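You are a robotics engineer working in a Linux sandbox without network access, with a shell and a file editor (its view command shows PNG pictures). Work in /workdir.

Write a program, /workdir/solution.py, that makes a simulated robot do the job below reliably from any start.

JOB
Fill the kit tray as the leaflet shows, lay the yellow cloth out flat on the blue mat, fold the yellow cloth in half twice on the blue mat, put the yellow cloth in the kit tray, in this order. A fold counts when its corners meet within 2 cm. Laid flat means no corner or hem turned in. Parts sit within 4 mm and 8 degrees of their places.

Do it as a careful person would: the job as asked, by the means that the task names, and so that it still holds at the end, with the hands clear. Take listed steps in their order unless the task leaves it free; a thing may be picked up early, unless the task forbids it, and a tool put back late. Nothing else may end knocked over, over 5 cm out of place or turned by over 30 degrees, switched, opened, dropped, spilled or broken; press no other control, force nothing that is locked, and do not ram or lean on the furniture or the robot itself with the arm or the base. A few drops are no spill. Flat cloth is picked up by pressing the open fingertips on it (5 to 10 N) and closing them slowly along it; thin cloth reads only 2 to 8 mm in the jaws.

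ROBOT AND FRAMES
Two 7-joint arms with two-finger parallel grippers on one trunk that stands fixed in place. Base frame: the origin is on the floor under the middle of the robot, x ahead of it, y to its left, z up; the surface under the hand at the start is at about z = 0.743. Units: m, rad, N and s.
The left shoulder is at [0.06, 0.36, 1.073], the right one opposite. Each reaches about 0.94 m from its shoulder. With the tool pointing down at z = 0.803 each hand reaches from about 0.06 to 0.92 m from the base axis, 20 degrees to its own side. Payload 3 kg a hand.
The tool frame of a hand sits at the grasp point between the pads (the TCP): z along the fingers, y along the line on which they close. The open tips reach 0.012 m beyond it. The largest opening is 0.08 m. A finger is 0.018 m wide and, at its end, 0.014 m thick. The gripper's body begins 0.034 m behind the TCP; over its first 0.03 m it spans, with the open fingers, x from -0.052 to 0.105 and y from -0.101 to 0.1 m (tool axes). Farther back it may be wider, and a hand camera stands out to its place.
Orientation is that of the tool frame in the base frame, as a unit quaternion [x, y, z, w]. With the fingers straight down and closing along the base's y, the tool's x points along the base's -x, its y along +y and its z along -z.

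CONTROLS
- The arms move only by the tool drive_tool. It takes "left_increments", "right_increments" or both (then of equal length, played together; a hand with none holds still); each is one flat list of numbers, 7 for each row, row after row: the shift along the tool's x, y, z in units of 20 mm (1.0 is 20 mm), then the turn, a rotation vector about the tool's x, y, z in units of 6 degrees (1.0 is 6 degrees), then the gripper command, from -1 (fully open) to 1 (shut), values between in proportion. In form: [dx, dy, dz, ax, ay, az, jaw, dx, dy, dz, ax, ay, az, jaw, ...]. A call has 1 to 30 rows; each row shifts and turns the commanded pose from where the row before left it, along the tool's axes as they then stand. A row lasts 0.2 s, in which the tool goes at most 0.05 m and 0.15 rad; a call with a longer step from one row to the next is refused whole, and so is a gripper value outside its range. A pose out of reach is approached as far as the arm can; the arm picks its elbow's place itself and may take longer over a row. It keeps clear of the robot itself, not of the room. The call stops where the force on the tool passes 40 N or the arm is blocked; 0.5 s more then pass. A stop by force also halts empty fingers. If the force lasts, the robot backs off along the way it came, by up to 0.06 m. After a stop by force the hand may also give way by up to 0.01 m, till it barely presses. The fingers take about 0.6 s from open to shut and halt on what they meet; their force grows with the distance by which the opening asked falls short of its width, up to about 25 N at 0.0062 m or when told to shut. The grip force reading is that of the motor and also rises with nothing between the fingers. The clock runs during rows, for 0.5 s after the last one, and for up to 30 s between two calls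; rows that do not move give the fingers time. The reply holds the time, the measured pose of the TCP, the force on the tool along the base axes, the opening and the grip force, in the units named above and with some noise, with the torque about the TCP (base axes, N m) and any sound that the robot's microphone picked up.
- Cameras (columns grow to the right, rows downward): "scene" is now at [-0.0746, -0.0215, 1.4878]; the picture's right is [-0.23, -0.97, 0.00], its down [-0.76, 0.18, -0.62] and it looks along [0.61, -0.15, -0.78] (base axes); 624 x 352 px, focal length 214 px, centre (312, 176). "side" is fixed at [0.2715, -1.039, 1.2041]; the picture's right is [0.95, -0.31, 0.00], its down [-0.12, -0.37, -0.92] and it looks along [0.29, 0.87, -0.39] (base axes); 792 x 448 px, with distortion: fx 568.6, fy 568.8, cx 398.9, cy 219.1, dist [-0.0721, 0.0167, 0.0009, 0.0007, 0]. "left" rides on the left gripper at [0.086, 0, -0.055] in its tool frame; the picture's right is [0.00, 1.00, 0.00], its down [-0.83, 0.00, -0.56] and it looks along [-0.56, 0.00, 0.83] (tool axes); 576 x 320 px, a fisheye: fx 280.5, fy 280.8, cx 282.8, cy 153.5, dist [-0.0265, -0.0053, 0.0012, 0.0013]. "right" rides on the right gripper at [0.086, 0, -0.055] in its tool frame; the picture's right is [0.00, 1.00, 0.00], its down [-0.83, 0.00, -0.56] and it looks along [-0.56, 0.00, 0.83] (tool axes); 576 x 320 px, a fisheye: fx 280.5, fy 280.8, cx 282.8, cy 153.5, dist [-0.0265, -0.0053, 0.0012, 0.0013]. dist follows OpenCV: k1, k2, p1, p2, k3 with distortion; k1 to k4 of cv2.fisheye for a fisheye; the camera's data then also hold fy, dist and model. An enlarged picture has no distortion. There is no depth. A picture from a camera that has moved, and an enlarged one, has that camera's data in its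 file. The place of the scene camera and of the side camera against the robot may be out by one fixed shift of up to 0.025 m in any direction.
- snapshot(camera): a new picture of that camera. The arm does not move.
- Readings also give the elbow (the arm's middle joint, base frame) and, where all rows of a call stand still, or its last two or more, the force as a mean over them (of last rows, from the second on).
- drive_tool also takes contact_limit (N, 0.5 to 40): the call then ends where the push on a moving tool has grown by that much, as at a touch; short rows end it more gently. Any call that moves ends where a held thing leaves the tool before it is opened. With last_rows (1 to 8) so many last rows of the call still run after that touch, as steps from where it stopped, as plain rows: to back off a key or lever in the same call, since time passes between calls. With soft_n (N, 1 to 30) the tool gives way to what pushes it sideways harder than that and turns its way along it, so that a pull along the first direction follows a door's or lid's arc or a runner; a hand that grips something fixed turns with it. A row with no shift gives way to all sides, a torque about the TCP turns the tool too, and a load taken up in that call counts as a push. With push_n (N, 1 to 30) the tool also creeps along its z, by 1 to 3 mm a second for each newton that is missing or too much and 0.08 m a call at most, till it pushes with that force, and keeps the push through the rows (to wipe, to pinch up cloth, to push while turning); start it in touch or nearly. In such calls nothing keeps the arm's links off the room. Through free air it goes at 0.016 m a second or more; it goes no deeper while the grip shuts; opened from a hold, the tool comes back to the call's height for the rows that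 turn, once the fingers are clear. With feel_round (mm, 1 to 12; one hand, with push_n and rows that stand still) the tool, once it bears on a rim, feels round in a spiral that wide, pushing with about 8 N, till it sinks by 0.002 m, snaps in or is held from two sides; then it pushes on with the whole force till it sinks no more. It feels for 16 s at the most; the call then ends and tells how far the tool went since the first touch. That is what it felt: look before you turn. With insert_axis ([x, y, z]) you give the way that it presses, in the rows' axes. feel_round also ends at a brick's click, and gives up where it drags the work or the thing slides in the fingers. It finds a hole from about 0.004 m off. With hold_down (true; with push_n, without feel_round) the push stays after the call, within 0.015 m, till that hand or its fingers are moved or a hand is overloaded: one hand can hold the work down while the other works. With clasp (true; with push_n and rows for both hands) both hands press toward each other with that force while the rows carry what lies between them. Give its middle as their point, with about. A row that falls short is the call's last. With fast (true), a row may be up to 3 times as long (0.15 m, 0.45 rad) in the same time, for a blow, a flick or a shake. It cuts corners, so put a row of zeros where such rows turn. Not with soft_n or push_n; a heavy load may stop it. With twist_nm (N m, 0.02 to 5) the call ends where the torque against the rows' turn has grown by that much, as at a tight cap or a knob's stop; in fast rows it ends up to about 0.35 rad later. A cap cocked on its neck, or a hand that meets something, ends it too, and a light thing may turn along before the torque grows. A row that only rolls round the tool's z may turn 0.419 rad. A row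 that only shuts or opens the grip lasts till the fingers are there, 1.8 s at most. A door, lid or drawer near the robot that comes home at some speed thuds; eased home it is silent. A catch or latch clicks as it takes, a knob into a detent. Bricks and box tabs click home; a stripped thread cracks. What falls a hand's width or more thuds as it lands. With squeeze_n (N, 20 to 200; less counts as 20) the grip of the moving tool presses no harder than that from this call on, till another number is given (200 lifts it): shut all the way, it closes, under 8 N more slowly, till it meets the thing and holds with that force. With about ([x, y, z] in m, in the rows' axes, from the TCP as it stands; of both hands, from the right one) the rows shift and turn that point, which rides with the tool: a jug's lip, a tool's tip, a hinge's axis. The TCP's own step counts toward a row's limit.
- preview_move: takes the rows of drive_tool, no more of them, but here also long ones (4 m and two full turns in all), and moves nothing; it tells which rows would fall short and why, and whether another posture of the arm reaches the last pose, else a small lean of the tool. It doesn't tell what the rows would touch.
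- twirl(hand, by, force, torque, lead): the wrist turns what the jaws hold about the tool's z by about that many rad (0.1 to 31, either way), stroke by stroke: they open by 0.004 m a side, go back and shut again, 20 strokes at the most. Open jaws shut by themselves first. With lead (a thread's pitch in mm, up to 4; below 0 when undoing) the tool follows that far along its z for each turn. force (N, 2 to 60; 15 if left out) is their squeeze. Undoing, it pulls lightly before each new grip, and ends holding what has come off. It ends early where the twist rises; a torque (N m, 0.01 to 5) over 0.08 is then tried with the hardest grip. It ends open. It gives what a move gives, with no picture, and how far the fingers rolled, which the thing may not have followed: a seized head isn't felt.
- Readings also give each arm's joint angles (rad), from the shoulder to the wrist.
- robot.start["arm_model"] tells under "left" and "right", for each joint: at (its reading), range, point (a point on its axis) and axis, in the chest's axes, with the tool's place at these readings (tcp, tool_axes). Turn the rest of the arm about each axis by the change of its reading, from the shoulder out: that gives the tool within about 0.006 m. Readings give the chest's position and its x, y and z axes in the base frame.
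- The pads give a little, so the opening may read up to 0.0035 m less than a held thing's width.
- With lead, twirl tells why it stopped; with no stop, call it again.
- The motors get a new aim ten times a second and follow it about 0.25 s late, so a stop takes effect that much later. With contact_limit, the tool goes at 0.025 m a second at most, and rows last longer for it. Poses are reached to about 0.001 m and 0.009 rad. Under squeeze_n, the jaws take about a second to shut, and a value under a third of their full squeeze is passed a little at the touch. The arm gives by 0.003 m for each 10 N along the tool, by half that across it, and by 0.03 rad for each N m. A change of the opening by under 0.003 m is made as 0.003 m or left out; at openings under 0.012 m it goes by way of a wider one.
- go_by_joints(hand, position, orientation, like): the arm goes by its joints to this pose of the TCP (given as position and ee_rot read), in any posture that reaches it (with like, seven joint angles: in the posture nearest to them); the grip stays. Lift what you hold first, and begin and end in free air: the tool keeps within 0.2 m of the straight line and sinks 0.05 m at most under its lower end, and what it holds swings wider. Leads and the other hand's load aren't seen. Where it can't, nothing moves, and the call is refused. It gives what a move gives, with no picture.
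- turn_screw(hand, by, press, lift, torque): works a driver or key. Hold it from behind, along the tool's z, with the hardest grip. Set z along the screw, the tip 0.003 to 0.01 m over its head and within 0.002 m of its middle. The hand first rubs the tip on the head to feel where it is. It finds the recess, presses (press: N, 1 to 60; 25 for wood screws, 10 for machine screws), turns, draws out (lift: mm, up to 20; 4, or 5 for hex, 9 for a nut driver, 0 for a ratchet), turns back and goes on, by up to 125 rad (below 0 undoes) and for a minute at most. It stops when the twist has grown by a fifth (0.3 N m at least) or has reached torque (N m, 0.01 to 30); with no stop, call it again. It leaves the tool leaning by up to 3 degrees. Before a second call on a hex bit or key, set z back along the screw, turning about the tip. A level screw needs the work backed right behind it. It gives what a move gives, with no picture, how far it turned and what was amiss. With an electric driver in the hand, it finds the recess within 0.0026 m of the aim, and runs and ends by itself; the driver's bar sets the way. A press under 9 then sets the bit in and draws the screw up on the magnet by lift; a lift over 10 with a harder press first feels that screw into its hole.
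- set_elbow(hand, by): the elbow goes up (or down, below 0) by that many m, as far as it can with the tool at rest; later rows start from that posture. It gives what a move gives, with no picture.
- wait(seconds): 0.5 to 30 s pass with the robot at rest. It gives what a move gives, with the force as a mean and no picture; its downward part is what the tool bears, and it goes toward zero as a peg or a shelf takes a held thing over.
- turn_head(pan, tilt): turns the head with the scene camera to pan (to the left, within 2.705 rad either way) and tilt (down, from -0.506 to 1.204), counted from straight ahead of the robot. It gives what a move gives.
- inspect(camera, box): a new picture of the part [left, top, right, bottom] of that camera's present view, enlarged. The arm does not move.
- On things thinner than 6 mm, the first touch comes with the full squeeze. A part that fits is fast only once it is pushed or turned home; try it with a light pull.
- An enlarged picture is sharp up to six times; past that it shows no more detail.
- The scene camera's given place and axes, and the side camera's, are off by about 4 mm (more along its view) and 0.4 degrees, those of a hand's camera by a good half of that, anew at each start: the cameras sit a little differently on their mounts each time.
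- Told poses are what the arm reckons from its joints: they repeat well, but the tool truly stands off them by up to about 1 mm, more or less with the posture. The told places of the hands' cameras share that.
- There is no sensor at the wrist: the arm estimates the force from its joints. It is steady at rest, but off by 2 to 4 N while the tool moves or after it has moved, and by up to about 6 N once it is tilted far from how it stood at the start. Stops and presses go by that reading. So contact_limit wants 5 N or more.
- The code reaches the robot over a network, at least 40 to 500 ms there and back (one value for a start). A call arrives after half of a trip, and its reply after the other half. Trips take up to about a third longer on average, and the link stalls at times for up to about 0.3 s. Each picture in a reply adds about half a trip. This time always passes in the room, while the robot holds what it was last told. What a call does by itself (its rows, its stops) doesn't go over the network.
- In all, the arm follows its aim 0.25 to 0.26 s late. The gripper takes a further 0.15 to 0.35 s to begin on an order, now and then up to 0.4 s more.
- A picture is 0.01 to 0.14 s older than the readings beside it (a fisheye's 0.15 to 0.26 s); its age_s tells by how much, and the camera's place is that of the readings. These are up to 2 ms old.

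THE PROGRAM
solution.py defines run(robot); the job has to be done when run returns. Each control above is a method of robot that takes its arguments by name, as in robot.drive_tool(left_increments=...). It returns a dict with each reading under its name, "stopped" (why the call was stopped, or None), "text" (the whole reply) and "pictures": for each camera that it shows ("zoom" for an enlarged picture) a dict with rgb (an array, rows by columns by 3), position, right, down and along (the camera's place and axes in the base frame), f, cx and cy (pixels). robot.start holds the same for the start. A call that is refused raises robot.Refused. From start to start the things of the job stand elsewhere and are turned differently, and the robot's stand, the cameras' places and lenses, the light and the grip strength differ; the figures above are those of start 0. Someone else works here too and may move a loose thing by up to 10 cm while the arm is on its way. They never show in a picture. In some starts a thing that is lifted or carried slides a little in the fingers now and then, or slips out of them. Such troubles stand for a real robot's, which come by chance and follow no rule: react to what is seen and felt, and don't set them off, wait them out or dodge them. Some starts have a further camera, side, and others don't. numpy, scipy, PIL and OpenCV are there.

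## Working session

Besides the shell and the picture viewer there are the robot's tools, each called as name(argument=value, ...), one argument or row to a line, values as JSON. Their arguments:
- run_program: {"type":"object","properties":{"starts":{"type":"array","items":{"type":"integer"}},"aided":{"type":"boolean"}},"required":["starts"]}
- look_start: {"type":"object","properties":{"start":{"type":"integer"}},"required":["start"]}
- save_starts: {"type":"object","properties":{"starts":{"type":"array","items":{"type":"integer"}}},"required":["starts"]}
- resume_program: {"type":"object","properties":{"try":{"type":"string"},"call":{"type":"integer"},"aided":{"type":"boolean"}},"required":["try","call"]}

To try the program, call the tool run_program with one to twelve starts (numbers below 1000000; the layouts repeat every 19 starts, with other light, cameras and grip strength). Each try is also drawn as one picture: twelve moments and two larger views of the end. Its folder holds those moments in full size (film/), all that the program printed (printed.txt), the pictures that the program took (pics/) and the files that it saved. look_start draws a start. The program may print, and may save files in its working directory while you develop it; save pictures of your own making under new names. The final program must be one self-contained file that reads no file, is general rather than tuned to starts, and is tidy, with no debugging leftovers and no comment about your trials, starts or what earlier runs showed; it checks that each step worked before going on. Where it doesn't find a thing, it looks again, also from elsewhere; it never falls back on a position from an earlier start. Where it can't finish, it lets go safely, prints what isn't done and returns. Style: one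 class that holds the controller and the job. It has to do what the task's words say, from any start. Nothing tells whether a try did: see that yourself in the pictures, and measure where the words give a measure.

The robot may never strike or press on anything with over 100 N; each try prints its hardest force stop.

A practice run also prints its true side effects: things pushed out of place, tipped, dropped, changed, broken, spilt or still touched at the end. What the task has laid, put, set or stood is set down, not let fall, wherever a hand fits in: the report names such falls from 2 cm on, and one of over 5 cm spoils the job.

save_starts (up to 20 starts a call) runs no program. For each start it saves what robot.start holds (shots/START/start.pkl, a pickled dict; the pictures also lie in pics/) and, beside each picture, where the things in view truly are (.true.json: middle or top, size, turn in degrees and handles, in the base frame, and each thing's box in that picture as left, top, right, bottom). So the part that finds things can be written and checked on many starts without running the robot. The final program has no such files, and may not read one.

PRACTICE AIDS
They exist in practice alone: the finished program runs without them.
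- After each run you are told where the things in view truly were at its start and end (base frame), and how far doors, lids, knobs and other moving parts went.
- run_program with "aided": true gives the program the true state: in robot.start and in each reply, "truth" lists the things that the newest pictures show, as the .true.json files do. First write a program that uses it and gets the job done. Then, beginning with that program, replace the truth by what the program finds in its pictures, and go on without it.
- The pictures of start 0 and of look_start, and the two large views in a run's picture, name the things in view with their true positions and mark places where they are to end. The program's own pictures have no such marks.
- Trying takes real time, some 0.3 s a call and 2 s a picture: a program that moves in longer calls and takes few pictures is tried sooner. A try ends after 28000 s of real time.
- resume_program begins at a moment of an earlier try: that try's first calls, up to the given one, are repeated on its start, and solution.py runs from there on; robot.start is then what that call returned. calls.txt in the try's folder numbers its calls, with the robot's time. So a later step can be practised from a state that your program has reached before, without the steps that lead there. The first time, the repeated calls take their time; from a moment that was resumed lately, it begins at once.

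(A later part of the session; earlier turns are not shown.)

View /workdir/dev/m.png

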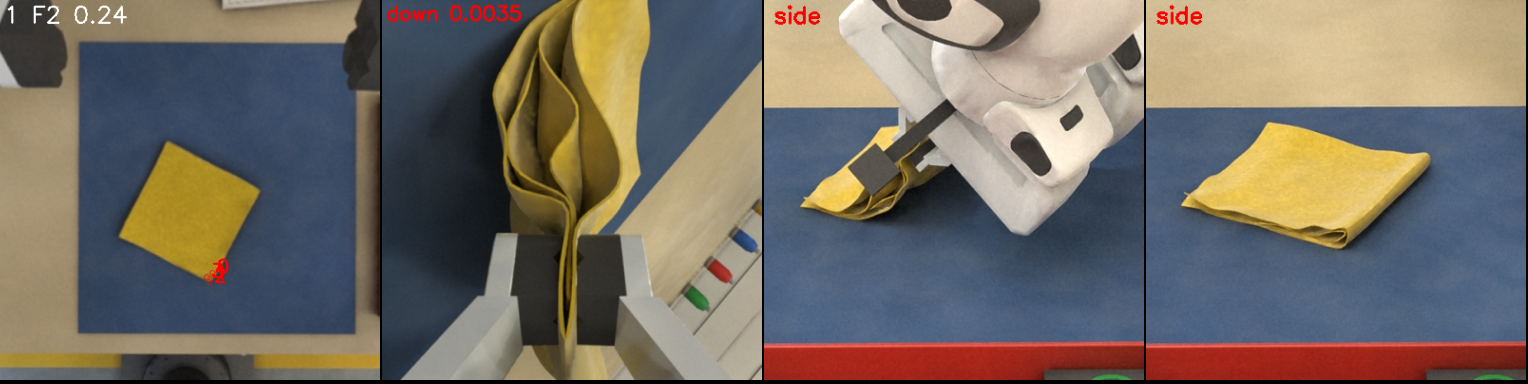

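```bash
cd /workdir; wc -l dev/*.py | tail -40; cat dev/cloth.py
```

```text
    16 dev/e18.py
    16 dev/e2.py
    34 dev/e3.py
    21 dev/e4.py
    21 dev/e5.py
    16 dev/e6.py
    21 dev/e7.py
    19 dev/e8.py
    20 dev/e9.py
    50 dev/ed.py
    17 dev/f2v.py
   203 dev/fb.py
    14 dev/folds.py
    17 dev/foldsheet.py
    49 dev/fx.py
    50 dev/hook.py
   647 dev/job.py
   635 dev/job_old4.py
   637 dev/job_old6.py
     8 dev/lf.py
    10 dev/mont.py
     5 dev/pm.py
    23 dev/rack.py
    11 dev/row.py
    13 dev/sheet.py
    33 dev/st.py
    11 dev/summ.py
    16 dev/t1.py
    15 dev/t2.py
    30 dev/t3.py
    14 dev/tile.py
     6 dev/tiles.py
    41 dev/top.py
    19 dev/unf.py
     9 dev/views.py
     3 dev/vs.py
    62 dev/y.py
    23 dev/z.py
    15 dev/zoomv.py
  9064 total

    # ------------------------------------------------------------------ seeing the cloth

    def outline(self, picture, centre):
        """The cloth's outline as points 2 mm apart, anticlockwise; None where no cloth is seen."""
        grid = self.grid(centre, 0.38, 0.001)
        mask = np.uint8(self.plan(picture, grid, CLOTH_TOP, self.tint(picture['rgb'], 'yellow')) > 0.5)
        mask = cv2.morphologyEx(cv2.morphologyEx(mask, cv2.MORPH_CLOSE, np.ones((3, 3))), cv2.MORPH_OPEN, np.ones((3, 3)))
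        contours = cv2.findContours(mask, cv2.RETR_EXTERNAL, cv2.CHAIN_APPROX_NONE)[0]
        cells = max(contours, key=cv2.contourArea)[:, 0] if contours else None
        if cells is None or cv2.contourArea(cells) < 3000:
            return None
        points = grid[cells[:, 1], cells[:, 0]]
        points = sum(np.roll(points, k, axis=0) for k in range(-2, 3)) / 5
        points = np.vstack([points, points[:1]])
        run = np.r_[0, np.cumsum(np.linalg.norm(np.diff(points, axis=0), axis=1))]
        points = np.stack([np.interp(np.arange(0, run[-1], 0.002), run, column) for column in points.T], 1)
        return points if cv2.contourArea(np.float32(points), True) > 0 else points[::-1]

    def see_cloth(self, hand='right', offset=(0.0, 0.02)):
        spot = self.mat + offset
        return self.outline(self.overview(hand, spot, CLOTH_BOX, 0.52), spot)

    def bend(self, outline, span=12):
        """For each point of the outline: the way into the cloth, and how sharply it turns outward there."""
        ahead, back = (self.unit(np.roll(outline, k, axis=0) - outline) for k in (-span, span))
        inward = self.unit(ahead - back) @ np.array([[0, 1], [-1, 0]])
        return inward, np.sum(inward * ahead, axis=1)

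    def tip(self, outline, standing_out):
        """The index of the outline's point that best joins standing out with being sharp."""
        return int(np.argmax(standing_out + 0.04 * self.bend(outline)[1]))

    def corners(self, outline, turn=0):
        """The indices of the points that stand out most to the near right, far right, far left and near left."""
        turn = self.nearest(cv2.minAreaRect(np.float32(outline))[2], turn, 90)
        return [int(np.argmax(outline @ self.heading(turn + angle))) for angle in (-135, -45, 45, 135)]

    def square(self, outline, turn=0):
        """Where the edges meet at the four corners, and by how much the cloth falls short of each."""
        points, missing = [], []
        for i in self.corners(outline, turn):
            lines = [cv2.fitLine(np.float32(np.roll(outline, -i, axis=0)[part]), cv2.DIST_L1, 0, 1e-5, 1e-3).ravel()
                     for part in (np.s_[18:48], np.s_[-48:-18])]
            ways = np.stack([lines[0][:2], -lines[1][:2]], 1)
            if abs(np.linalg.det(ways)) < 0.5:
                points.append(outline[i])
                missing.append(0.03)
                continue
            point = lines[0][2:] + lines[0][:2] * np.linalg.solve(ways, lines[1][2:] - lines[0][2:])[0]
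            out = self.unit(point - outline.mean(axis=0))
            points.append(point)
            missing.append(point @ out - (outline @ out).max())
        return np.array(points), np.array(missing)

    @staticmethod
    def sides(points):
        """The lengths of the right, far, left and near side."""
        return np.linalg.norm(np.roll(points, -1, axis=0) - points, axis=1)

    @staticmethod
    def share(outline):
        """The outline's area as a share of the flat cloth's."""
        return cv2.contourArea(np.float32(outline)) / SIDE ** 2

    def find_cloth(self, expected=None):
        """The outline, seen from above where it is expected, or else from above the mat and the rest of the table."""
        offsets = [(0, 0.02), (0.08, 0.3), (-0.1, 0.3), (0, -0.3), (0.1, 0.45)]
        for offset in offsets if expected is None else [expected - self.mat, *offsets]:
            for _ in range(2):
                hand = 'left' if offset[1] > 0.17 else 'right'
                self.use(hand)
                outline = self.see_cloth(hand, offset)
                if outline is None:
                    break
                middle = outline.mean(axis=0) - self.mat
                if np.abs(middle - offset).max() < 0.13:
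                    return outline
                offset = np.clip(middle, [-0.15, -0.35], [0.12, 0.45])
        raise LookupError('the cloth is not to be seen')

    # ------------------------------------------------------------------ handling the cloth

    @staticmethod
    def farthest(hand, y, z):
        """The greatest x that the hand reaches with its fingers down."""
        radius = np.sqrt(0.719 ** 2 - (z - 0.863) ** 2) + 0.07
        return SHOULDER[hand][0] + np.sqrt(max(radius ** 2 - (y - SHOULDER[hand][1]) ** 2, 0))

    def clear(self, hand, spots):
        """For each spot, whether the hand can pinch there: within its reach, on the table and off the tray."""
        return ((np.linalg.norm(spots - SHOULDER[hand], axis=-1) < 0.78) & (spots[..., 0] > self.mat[0] - 0.215)
                & ((np.abs(spots - self.tray) - np.array(TRAY_SIDES) / 2).max(axis=-1) > 0.06))

    def holds_cloth(self, *hands):
        return all(self.opening[hand] == 0 and 0.0008 < self.width(hand) < 0.014 for hand in hands)

    def pair(self, middle, apart, z, direction=90):
        """A leg for both hands side by side; direction is the way from the right one to the left one."""
        half = self.heading(direction) * apart / 2
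        reversed_ = self.heading(self.aim['right'][1][0]) @ (self.aim['left'][0] - self.aim['right'][0])[:2] < 0
        return {'left': dict(at=[*middle + half, z], yaw=direction - 180, roll=0),
                'right': dict(at=[*middle - half, z], yaw=direction - 180 * reversed_, roll=0)}

    def across(self, right, left, *jaws):
        """Grips for both hands at these spots, with the jaws closing across the line between them."""
        direction = self.nearest(self.angle(left - right), 90, 360)
        return {'left': (left, direction - 180, jaws[-1]), 'right': (right, direction - 180 * (direction > 150), jaws[0])}

    def apart(self):
        return float(np.linalg.norm(self.aim['left'][0] - self.aim['right'][0]))

    def touch(self, grips, high=(0, 0)):
        """Brings the fingertips down to just above the cloth.

        grips gives each hand its spot, yaw and opening; the hands roll by as many degrees as high is long,
        lifting the finger that stands toward it.
        """
        def leg(rise, least=0.0):
            return {hand: dict(at=[*spot + max(least - half, 0) * self.unit(spot - middle),
                                   TOUCH - MAT + self.floor(spot) + rise],
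                               yaw=yaw, pitch=0, roll=self.heading(yaw + 90) @ high, jaws=jaws)
                    for hand, (spot, yaw, jaws) in grips.items()}

        spots = np.array([grip[0] for grip in grips.values()])
        middle, half = spots.mean(axis=0), np.linalg.norm(spots[0] - spots[-1]) / 2
        for hand, wish in leg(0.15, 0.15).items():
            if abs(self.state[hand + '_joint angles'][2]) > 0.65:
                self.travel(hand, wish)
        return self.move({hand: self.raised(hand, 0.84) for hand in grips}, leg(0.13, 0.15), leg(0.04),
                         dict(leg(0.012), step=0.015), dict(leg(0.0025), step=0.004), step=0.05)

    def clench(self, hands, shift=(0, 0)):
        """Takes the load off the fingertips, shuts them on the ridge between them and tells whether they hold it."""
        self.move({hand: dict(at=self.aim[hand][0] + [0, 0, 0.001]) for hand in hands},
                  {hand: dict(jaws=0.0) for hand in hands},
                  {hand: dict(at=self.aim[hand][0] + [*shift, 0.001]) for hand in hands}, rest=3)
        jammed = [hand for hand in hands if self.width(hand) > 0.006]
        if jammed:
            print('jam', [self.width(hand) for hand in hands])
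            self.move({hand: dict(jaws=self.width(hand) + 0.004) for hand in jammed})
            self.move({hand: dict(jaws=0.0) for hand in jammed})
        return self.holds_cloth(*hands)

    def pinch(self, grips, left_open=0.014):
        """Presses the open fingertips on the cloth, closes them slowly along it and lifts the ridge a little."""
        if not self.touch(grips):
            return False
        for force in (9, 6):
            if self.move({**{hand: dict(jaws=self.width(hand)) for hand in grips}, 'rows': 1},
                         {**{hand: {} for hand in grips}, 'rows': 4},
                         {**{hand: dict(jaws=left_open) for hand in grips}, 'rows': 5}, rest=3, push_n=force):
                break
        self.clench(grips)
        self.move({hand: self.raised(hand, TOUCH + 0.03) for hand in grips}, step=0.015)
        return self.holds_cloth(*grips)

    def bite(self, grips, inward, force=7, lean=1.2):
        """Holds the cloth down with one finger at each spot and pushes its edge up against that one with the other.

        The hand follows the closing jaws so that the holding finger stays put, and all layers rise together.
        """
        def leg(rows, behind, opening):
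            return {**{hand: dict(at=[*spot - behind / 2 * inward, self.aim[hand][0][2]], jaws=opening)
                       for hand, (spot, _, _) in grips.items()}, 'rows': rows}

        jaws, last = grips['right'][2], 0.014
        if not self.touch({hand: (spot - inward * jaws / 2, yaw, jaws) for hand, (spot, yaw, _) in grips.items()},
                          lean * inward):
            return False
        for force in (force, 4, 4):
            rows = int((jaws - last) / 0.0033)
            each = (jaws - last) / max(rows, 1)
            if rows < 2 or self.move(leg(1, jaws, jaws), leg(4, jaws, jaws), leg(1, jaws, jaws - each),
                                     leg(rows - 1, last + each, last), leg(1, last, last), rest=2, push_n=force):
                break
            jaws = min(self.width(hand) for hand in grips)
        return self.clench(grips, 0.005 * inward)

    def land(self, hands, forward, layers, jaws=0.05):
        """Opens the jaws and strokes the upright edge forward and down with the rear finger of each hand."""
        spots = {hand: self.aim[hand][0][:2] for hand in hands}

        def leg(ahead, rise, **opening):
            return {hand: dict(at=[*spot + ahead * forward, TOUCH + layers * LAYER + rise], **opening)
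                    for hand, spot in spots.items()}

        self.move(leg(0, 0.003), dict(leg(0, 0.003, jaws=jaws), rows=1), dict(leg(0, 0.003), rows=3), leg(0.005, 0),
                  *[leg(jaws / 2 + ahead, rise) for ahead, rise in STROKE], step=0.005)
        self.move({**{hand: {} for hand in spots}, 'rows': 6}, push_n=5)
        self.move({hand: self.raised(hand, 0.9) for hand in spots}, step=0.03)

    def pinch_edge(self, hand, outline, i, inset, yaw=None):
        """Pinches the cloth at a point of its outline; where that takes nothing, farther in."""
        inward = self.bend(outline)[0][i]
        yaw = self.nearest(self.angle(inward) + 90, EASY_YAW[hand] if yaw is None else yaw)
        return any(self.pinch({hand: (outline[i] + (inset + deeper) * inward, yaw, PLEAT + deeper)})
                   for deeper in (0, 0.016, 0.03))

    def release(self, *hands, jaws=0.04):
        self.move({hand: dict(jaws=jaws) for hand in hands}, rest=1)
        self.move({hand: self.raised(hand, 0.85) for hand in hands}, step=0.025)

    def put_down(self):
        """Lowers what the hands hold onto the mat, opens them and takes them apart."""
        holding = [hand for hand in HANDS if self.holds_cloth(hand)]
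        if len(holding) == 1 and self.aim[holding[0]][0][2] > 0.83:
            self.use(holding[0])
            self.move({holding[0]: dict(at=[*self.mat + [-0.03, -0.02], 0.95])},
                      {holding[0]: dict(at=[*self.mat + [-0.03, 0.13], 0.82])})
        low = {hand: dict(at=[*self.aim[hand][0][:2], 0.775]) for hand in holding if self.aim[hand][0][2] > 0.776}
        if low:
            self.move(low, step=0.02, contact_limit=12)
        if holding or min(self.aim[hand][0][2] for hand in HANDS) < 0.84:
            self.release(*HANDS)
        self.part()

    def part(self):
        """Takes hands that stand close together up and away from each other."""
        for _ in range(3):
            if self.apart() > 0.25:
                return
            away = 0.07 * self.unit(self.aim['left'][0] - self.aim['right'][0])
            if self.move({hand: self.raised(hand, 0.83) for hand in HANDS},
                         {hand: dict(at=np.add(self.raised(hand, 0.87)['at'], sign * away), pitch=0)
                          for hand, sign in zip(HANDS, (1, -1))}, step=0.05):
                return
            for hand, side in zip(HANDS, (1, -1)):
                self.call('set_elbow', hand=hand, by=0.3)
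                self.move({hand: dict(at=self.aim[hand][0] + [0, 0.04 * side, 0.01])})

    def swing(self, legs):
        """Swings the hanging cloth out behind the hands and lays it down after them, so that nothing tucks under."""
        if not self.move(legs[0], step=0.05, rest=3):
            return False
        self.move(*[dict(leg, rows=1) for leg in legs[1:]], fast=True)
        for hand in legs[0]:
            if abs(self.state[hand + '_joint angles'][2]) > 0.8:
                self.call('set_elbow', hand=hand, by=0.3)
        return self.holds_cloth(*legs[0])

    def trail(self):
        """Lets the cloth hang from the left hand and lays it out at full length, to the left."""
        self.use('left')
        y = max(self.mat[1] - 0.15, -0.17)
        x = np.clip(self.mat[0] - 0.03, 0.46, self.farthest('left', y, TOUCH + TRAIL[0][1]))
        self.move({'left': self.raised('left', 0.95)}, step=0.05)
        return self.swing([{'left': dict(at=[x, y + along, TOUCH + rise], yaw=-90)} for along, rise in TRAIL])

    def lay(self, end, apart, length, direction=90, way=1):
        """Lays down what hangs by this length between the hands, so that they arrive at the end."""
        forward = way * self.heading(direction - 90)
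        return self.swing([self.pair(end - back * length * forward, apart, TOUCH + max(rise * length, 0.009), direction)
< truncated lines 295-368 >
... return False
        self.move({'left': dict(yaw=min(direction, 155) - 180)})
        return (self.pinch_edge('right', outline, j, 0.016, min(direction, 155))
                and self.lay_out(min(self.apart() + 0.04, 0.24), 0.02))

    def lay_out(self, widest, aside=0.0):
        """Spreads the cloth on the mat by the hem that the hands hold, and strokes that hem flat."""
        end = self.mat + [np.interp(self.mat[0], [0.46, 0.66], [0.14, 0.08]), aside]
        if not self.spread(end, widest):
            return False
        self.land(HANDS, self.heading(0), 1)
        return True

    def hem_grips(self, outline, side):
        """Grips a little way in from the ends of a side (right, far, left, near), and the way into the cloth."""
        left, right = np.roll(self.corners(outline), -side)[:2]
        inward = self.heading(self.angle(outline[right] - outline[left]) + 90)
        spots = [outline[i % len(outline)] + BITE * inward for i in (right - 12, left + 12)]
        return self.across(*spots, BITE + 0.013), inward

    def hem_in_reach(self, outline, side):
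        grips, inward = self.hem_grips(outline, side)
        return abs(self.angle(inward)) < 67 and all(self.clear(hand, grip[0]) for hand, grip in grips.items())

    def best_hem(self, outline):
        """The side that is most like a whole hem with both its corners, or None."""
        scores = {}
        for side in range(4):
            first, last = np.roll(self.corners(outline), -side)[:2]
            edge = np.roll(outline, -first, axis=0)[:(last - first) % len(outline) + 1] - outline[first]
            length, bow = np.linalg.norm(edge[-1]), np.abs(edge @ self.heading(self.angle(edge[-1]) + 90)).max()
            if 0.22 < length < 0.33 and bow < 0.035:
                scores[side] = min(length, 0.28) - 0.5 * bow + 0.02 * self.hem_in_reach(outline, side) - 0.01 * (side == 1)
        print('hems', {k: round(float(v), 3) for k, v in scores.items()})
        return max(scores, key=scores.get) if scores and self.share(outline) > 0.57 else None

    def spin(self, outline, side):
        """Presses on the middle of the cloth and slides it round on the mat till that side is the near one."""
        turn = -self.angle(self.hem_grips(outline, side)[1])
        self.use('right')
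        if self.touch({'right': (outline.mean(axis=0), 30 - turn / 2, 0.08)}):
            middle = self.mat + [np.interp(self.mat[0], [0.46, 0.66], [0.03, -0.01]), 0.01]
            self.move({'right': {}, 'rows': 4},
                      {'right': dict(at=[*middle, self.aim['right'][0][2]], yaw=30 + turn / 2)}, step=0.01, push_n=5)
        self.move({'right': self.raised('right', 0.83)})

    def turn_over(self, outline, side):
        """Lifts the cloth by a hem and spreads it again; where the hands cannot take that hem, it is brought round."""
        if self.hem_in_reach(outline, side) and self.bite(*self.hem_grips(outline, side)):
            self.lay_out(min(self.apart() + 0.015, 0.25))
        else:
            self.put_down()
            self.spin(outline, side)

    def unroll(self, outline, k):
        """Pushes a corner that lies turned in on top up and over with a fingertip, and presses it down."""
        points, missing = self.square(outline)
        out, flap = self.unit(points[k] - points.mean(axis=0)), max(missing[k], 0.022)
        hand = HANDS[k < 2]
        self.use(hand)
        yaw = self.nearest(self.angle(out), EASY_YAW[hand])
        if self.touch({hand: (points[k] - (2 * flap + 0.03) * out, yaw, 0.0)}):
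            self.move(*[{hand: dict(at=[*points[k] - (inside * flap + 0.009) * out, TOUCH + rise * flap])}
                        for inside, rise in UNROLL], step=0.004)
            self.move({hand: {}, 'rows': 5}, push_n=6)
        self.move({hand: self.raised(hand, 0.83)})

    def smooth(self, outline, side):
        """Presses on the two far or near corners and draws them outward and apart."""
        right, left = self.square(outline)[0][[1, 2] if side > 0 else [0, 3]]
        direction, inset = self.angle(left - right), 0.02
        along, out = self.heading(direction), self.heading(direction - 90 * side)
        if self.touch(self.across(right + inset * (along - out), left - inset * (along + out), 0.0)):
            middle, z, wide = (left + right) / 2, self.aim['left'][0][2], SIDE - inset - 0.004
            self.move({'left': {}, 'right': {}, 'rows': 5}, self.pair(middle, (self.apart() + wide) / 2, z, direction),
                      self.pair(middle, wide, z, direction), step=0.005, push_n=6)
        self.move({hand: self.raised(hand, 0.83) for hand in HANDS})

    def on_mat(self, outline):
        return bool(np.all(np.abs(outline - self.mat) < np.array(MAT_SIDES) / 2))

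    def flatness(self, outline):
        """The least of the cloth's sides and diagonals, as a share of what it should be; 0 if a part is turned in."""
        points = outline[self.corners(outline)]
        missing = self.square(outline)[1]
        diagonals = np.linalg.norm(points[:2] - points[2:], axis=1)
        print('missing', np.round(missing * 1000), 'sides', np.round(self.sides(points) * 1000), np.round(diagonals * 1000))
        if not self.on_mat(outline) or self.share(outline) < 0.89 or missing.max() >= 0.01:
            return 0.0
        return min(self.sides(points).min(), diagonals.min() / np.sqrt(2)) / SIDE

    def lay_flat(self):
        """Works on the cloth till it lies flat on the mat, and gives its outline."""
        tried, turns = set(), 0
        for _ in range(60):
            outline = self.find_cloth()
            flatness, (points, missing) = self.flatness(outline), self.square(outline)
            nearly = self.on_mat(outline) and self.share(outline) > 0.85 and self.sides(points).min() > 0.266
            to_do = [('corner', k) for k in range(4) if missing[k] >= 0.01]
            if len([k for _, k in to_do if k in (1, 2)]) == 0:
                to_do += [('hem', -1), ('hem', 1)]
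            to_do = [step for step in to_do if nearly and step not in tried]
            if flatness > (0.945 if to_do else 0.92):
                return outline
            if to_do:
                tried.add(to_do[0])
                (self.unroll if to_do[0][0] == 'corner' else self.smooth)(outline, to_do[0][1])
                continue
            tried.clear()
            side = self.best_hem(outline)
            if side is not None and turns < (8 if self.share(outline) > 0.78 else 4):
                turns += 1
                self.turn_over(outline, side)
            elif self.clear('left', outline).mean() > 0.25:
                turns = 0
                self.unfold(outline)
            else:
                self.fetch(outline)
            self.put_down()
        raise LookupError('the cloth could not be laid flat')

    # ------------------------------------------------------------------ folding and stowing

    def is_folded(self, outline, folds):
        """Whether the outline is that of the cloth after so many folds with corners that meet."""
        width, length = sorted(cv2.minAreaRect(np.float32(outline))[1])
        full = self.share(outline) * SIDE ** 2 / (width * length)
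        print('folded', folds, round(width, 4), round(length, 4), round(full, 3), np.round(self.square(outline)[1] * 1000), np.round(self.sides(self.square(outline)[0]) * 1000))
        return 0.135 < width < 0.162 and full > 0.88 and (0.275 < length < 0.312 if folds == 1 else length < 0.165)

    def drape(self, hands, end, forward, turn, path=DRAPE):
        """Lifts the cloth by its fold till it hangs free, turns it, and draws it down so that it trails behind."""
        start = {hand: (self.aim[hand][0][:2], self.aim[hand][1][0]) for hand in hands}
        middle = np.mean([spot for spot, _ in start.values()], axis=0)

        def leg(place, rise, share=1.0):
            return {hand: dict(at=[*place + np.linalg.norm(spot - middle) * self.heading(
                self.angle(spot - middle) + share * turn), TOUCH + rise], yaw=yaw + share * turn, roll=0)
                for hand, (spot, yaw) in start.items()}

        first, top = end - path[0][0] * forward, path[0][1]
        self.move(*[leg(middle + share * (first - middle), top, share) for share in np.linspace(0, 1, 4)], step=0.03, rest=2)
        self.debug('up')
        if self.holds_cloth(*hands):
            self.move(*[leg(end - back * forward, rise) for back, rise in path[1:]])
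            self.debug('down')
        return self.holds_cloth(*hands)

    def first_fold(self, outline):
        """Pinches the flat cloth along its middle line with both hands, so that its halves come to hang face to face."""
        near_right, far_right, far_left, near_left = self.square(outline)[0]
        right, left = (near_right + far_right) / 2, (near_left + far_left) / 2
        along, forward = self.unit(left - right), self.heading(STRIP_TURN + 90)
        if self.pinch(self.across(right + EDGE * along, left - EDGE * along, 0.05), 0.018):
            end = np.array([np.clip(self.mat[0], 0.5, 0.62), self.mat[1] + 0.01 + 0.02 * (self.mat[0] < 0.53)]) + 0.05 * forward
            if self.drape(HANDS, end, forward, STRIP_TURN + 180 - self.angle(along)):
                self.land(HANDS, forward, 2)

    def arch_height(self, foot, across):
        """How high the opening is that the right hand's camera sees in the hem at the foot, and how wide."""
        picture = self.picture('right', ARCH_BOX)
        sideways, up = np.meshgrid(np.arange(-45, 46) / 1000, np.arange(-15, 61) / 1000)
        points = np.dstack([foot + sideways[..., None] * across, MAT + up])
        rgb = cv2.remap(picture['rgb'], np.float32(self.project(picture, points)) - 0.5, None, cv2.INTER_LINEAR)
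        hem = up[np.argmax(rgb[..., 0] > 1.5 * rgb[..., 2] + 12, axis=0), 0]
        hem -= (hem[:8].mean() + hem[-8:].mean()) / 2
        return hem.max(), (hem > hem.max() / 2).sum() / 1000

    def second_fold(self, outline):
        """Does the same across the strip. A pinch takes both layers only at the closed side, so the left hand
        draws that away till they rise as one steep arch, and the right hand takes the arch at the open side."""
        near_right, far_right, far_left, near_left = self.square(outline, STRIP_TURN)[0]
        forward = self.unit(far_right + far_left - near_right - near_left)
        direction = self.angle(forward) + 90
        along = self.heading(direction)
        spot = (near_left + far_left) / 2 - EDGE * along

        def place(back, rise, **more):
            return dict(at=[*spot - back * along, TOUCH + rise], **more)

        self.travel('right', place(0.24, 0.17, yaw=direction, pitch=15, jaws=0.05))
        if not self.pinch({'left': (spot, direction - 180, 0.05)}, 0.018):
            return
        self.move({'left': place(0, 0.04, pitch=10), 'right': place(0.17, 0.06, yaw=direction, pitch=15, roll=0)})
        for draw in (0.012, 0.007, 0.007, 0.008, 0.01, 0.012):
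            spot = spot + draw * along
            self.move({'left': place(0, 0.04), 'right': place(0.17, 0.06)}, step=0.006, rest=2)
            height, width = self.arch_height(spot - 0.137 * along, forward)
            print('arch', height, width)
            self.debug('arch')
            if height > 0.029 or height > 0.018 and width < 0.018:
                break
        else:
            return
        rise = np.clip(height - 0.011, 0.016, 0.026)
        if not self.move({'right': place(0.124, 0.055, pitch=10)}, dict({'right': place(0.124, rise)}, step=0.01),
                         step=0.02, rest=1):
            return
        self.debug('in')
        self.move({'right': dict(jaws=0.012), 'rows': 8}, rest=1)
        self.clench(['right'])
        self.debug('shut')
        self.move({'left': place(0, 0.08), 'right': place(0.126, 0.078)}, step=0.015)
        end = np.array([np.clip(self.mat[0] + 0.03, 0.53, 0.62), max(self.mat[1], -0.14)])
        if self.holds_cloth(*HANDS) and self.drape(HANDS, end, forward, 0):
            self.release(*HANDS, jaws=0.03)

    def take_ridge(self, spot, yaw):
        """Shuts the right hand, just above the mat, on the folded edge that stands up there; tells whether it has all layers."""
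        def leg(rise, **more):
            return {'right': dict(at=[*spot, TOUCH + rise], **more)}

        if self.move(leg(0.1, yaw=yaw, pitch=0, roll=0, jaws=0.04), leg(0.035), dict(leg(0.006), step=0.008), step=0.05, rest=1):
            self.debug('in')
            self.move({'right': dict(jaws=0.012), 'rows': 6}, rest=1)
            if self.clench(['right']) and self.width('right') > 0.0028:
                return True
        self.release('right')
        return False

    def stow(self, outline):
        """Takes the folded cloth by its closed edge and draws it over the rim into the tray."""
        self.find_tray()
        far_right, far_left = self.square(outline, STRIP_TURN)[0][1:3]
        yaw = self.angle(far_left - far_right)
        inward, forward = self.heading(yaw + 90), self.heading(self.tray_turn - 90)
        edge = (far_right + far_left) / 2
        if not (self.take_ridge(edge + 0.008 * inward, yaw)
                or self.bite({'right': (edge + NIP * inward, yaw, NIP + 0.014)}, inward, 5, 4)):
            return
        self.debug('shut')
        self.move({'right': dict(self.raised('right', TOUCH + 0.008), roll=0)}, step=0.004)
        end = self.tray + CLOTH_PLACE * self.heading(self.tray_turn) + 0.047 * forward
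        if self.drape(['right'], end, forward, self.tray_turn - yaw, OVER_RIM):
            self.move({'right': dict(jaws=0.05)}, {'right': dict(at=[*end + 0.007 * forward, TOUCH + 0.008])}, step=0.005)
            self.move({'right': self.raised('right', 0.85)}, step=0.02)

    def in_tray(self, points):
        """The points' offsets from the middle of the tray's free part, ahead and to the left."""
        axes = np.stack([self.heading(self.tray_turn), self.heading(self.tray_turn + 90)], 1)
        return (points - self.tray) @ axes - [CLOTH_PLACE, 0]

    def fold_and_stow(self, outline):
        """Takes the flat cloth through both folds into the tray; a step that left it as it was is tried again."""
        steps, done = (self.first_fold, self.second_fold, self.stow), 0
        for _ in range(6):
            steps[done](outline)
            self.put_down()
            outline = self.find_cloth(self.tray + [CLOTH_PLACE, 0] if done == 2 else None)
            if done == 2 and np.abs(self.in_tray(outline)).max() < FREE + 0.004:
                return self.is_folded(outline, 3)
            if self.on_mat(outline) and done < 2 and self.is_folded(outline, done + 1):
                done += 1
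            elif not (done and self.on_mat(outline) and self.is_folded(outline, done)):
                break
        return False

    def pack_cloth(self):
        if not any(self.fold_and_stow(self.lay_flat()) for _ in range(8)):
            raise LookupError('the cloth did not stay folded')
```

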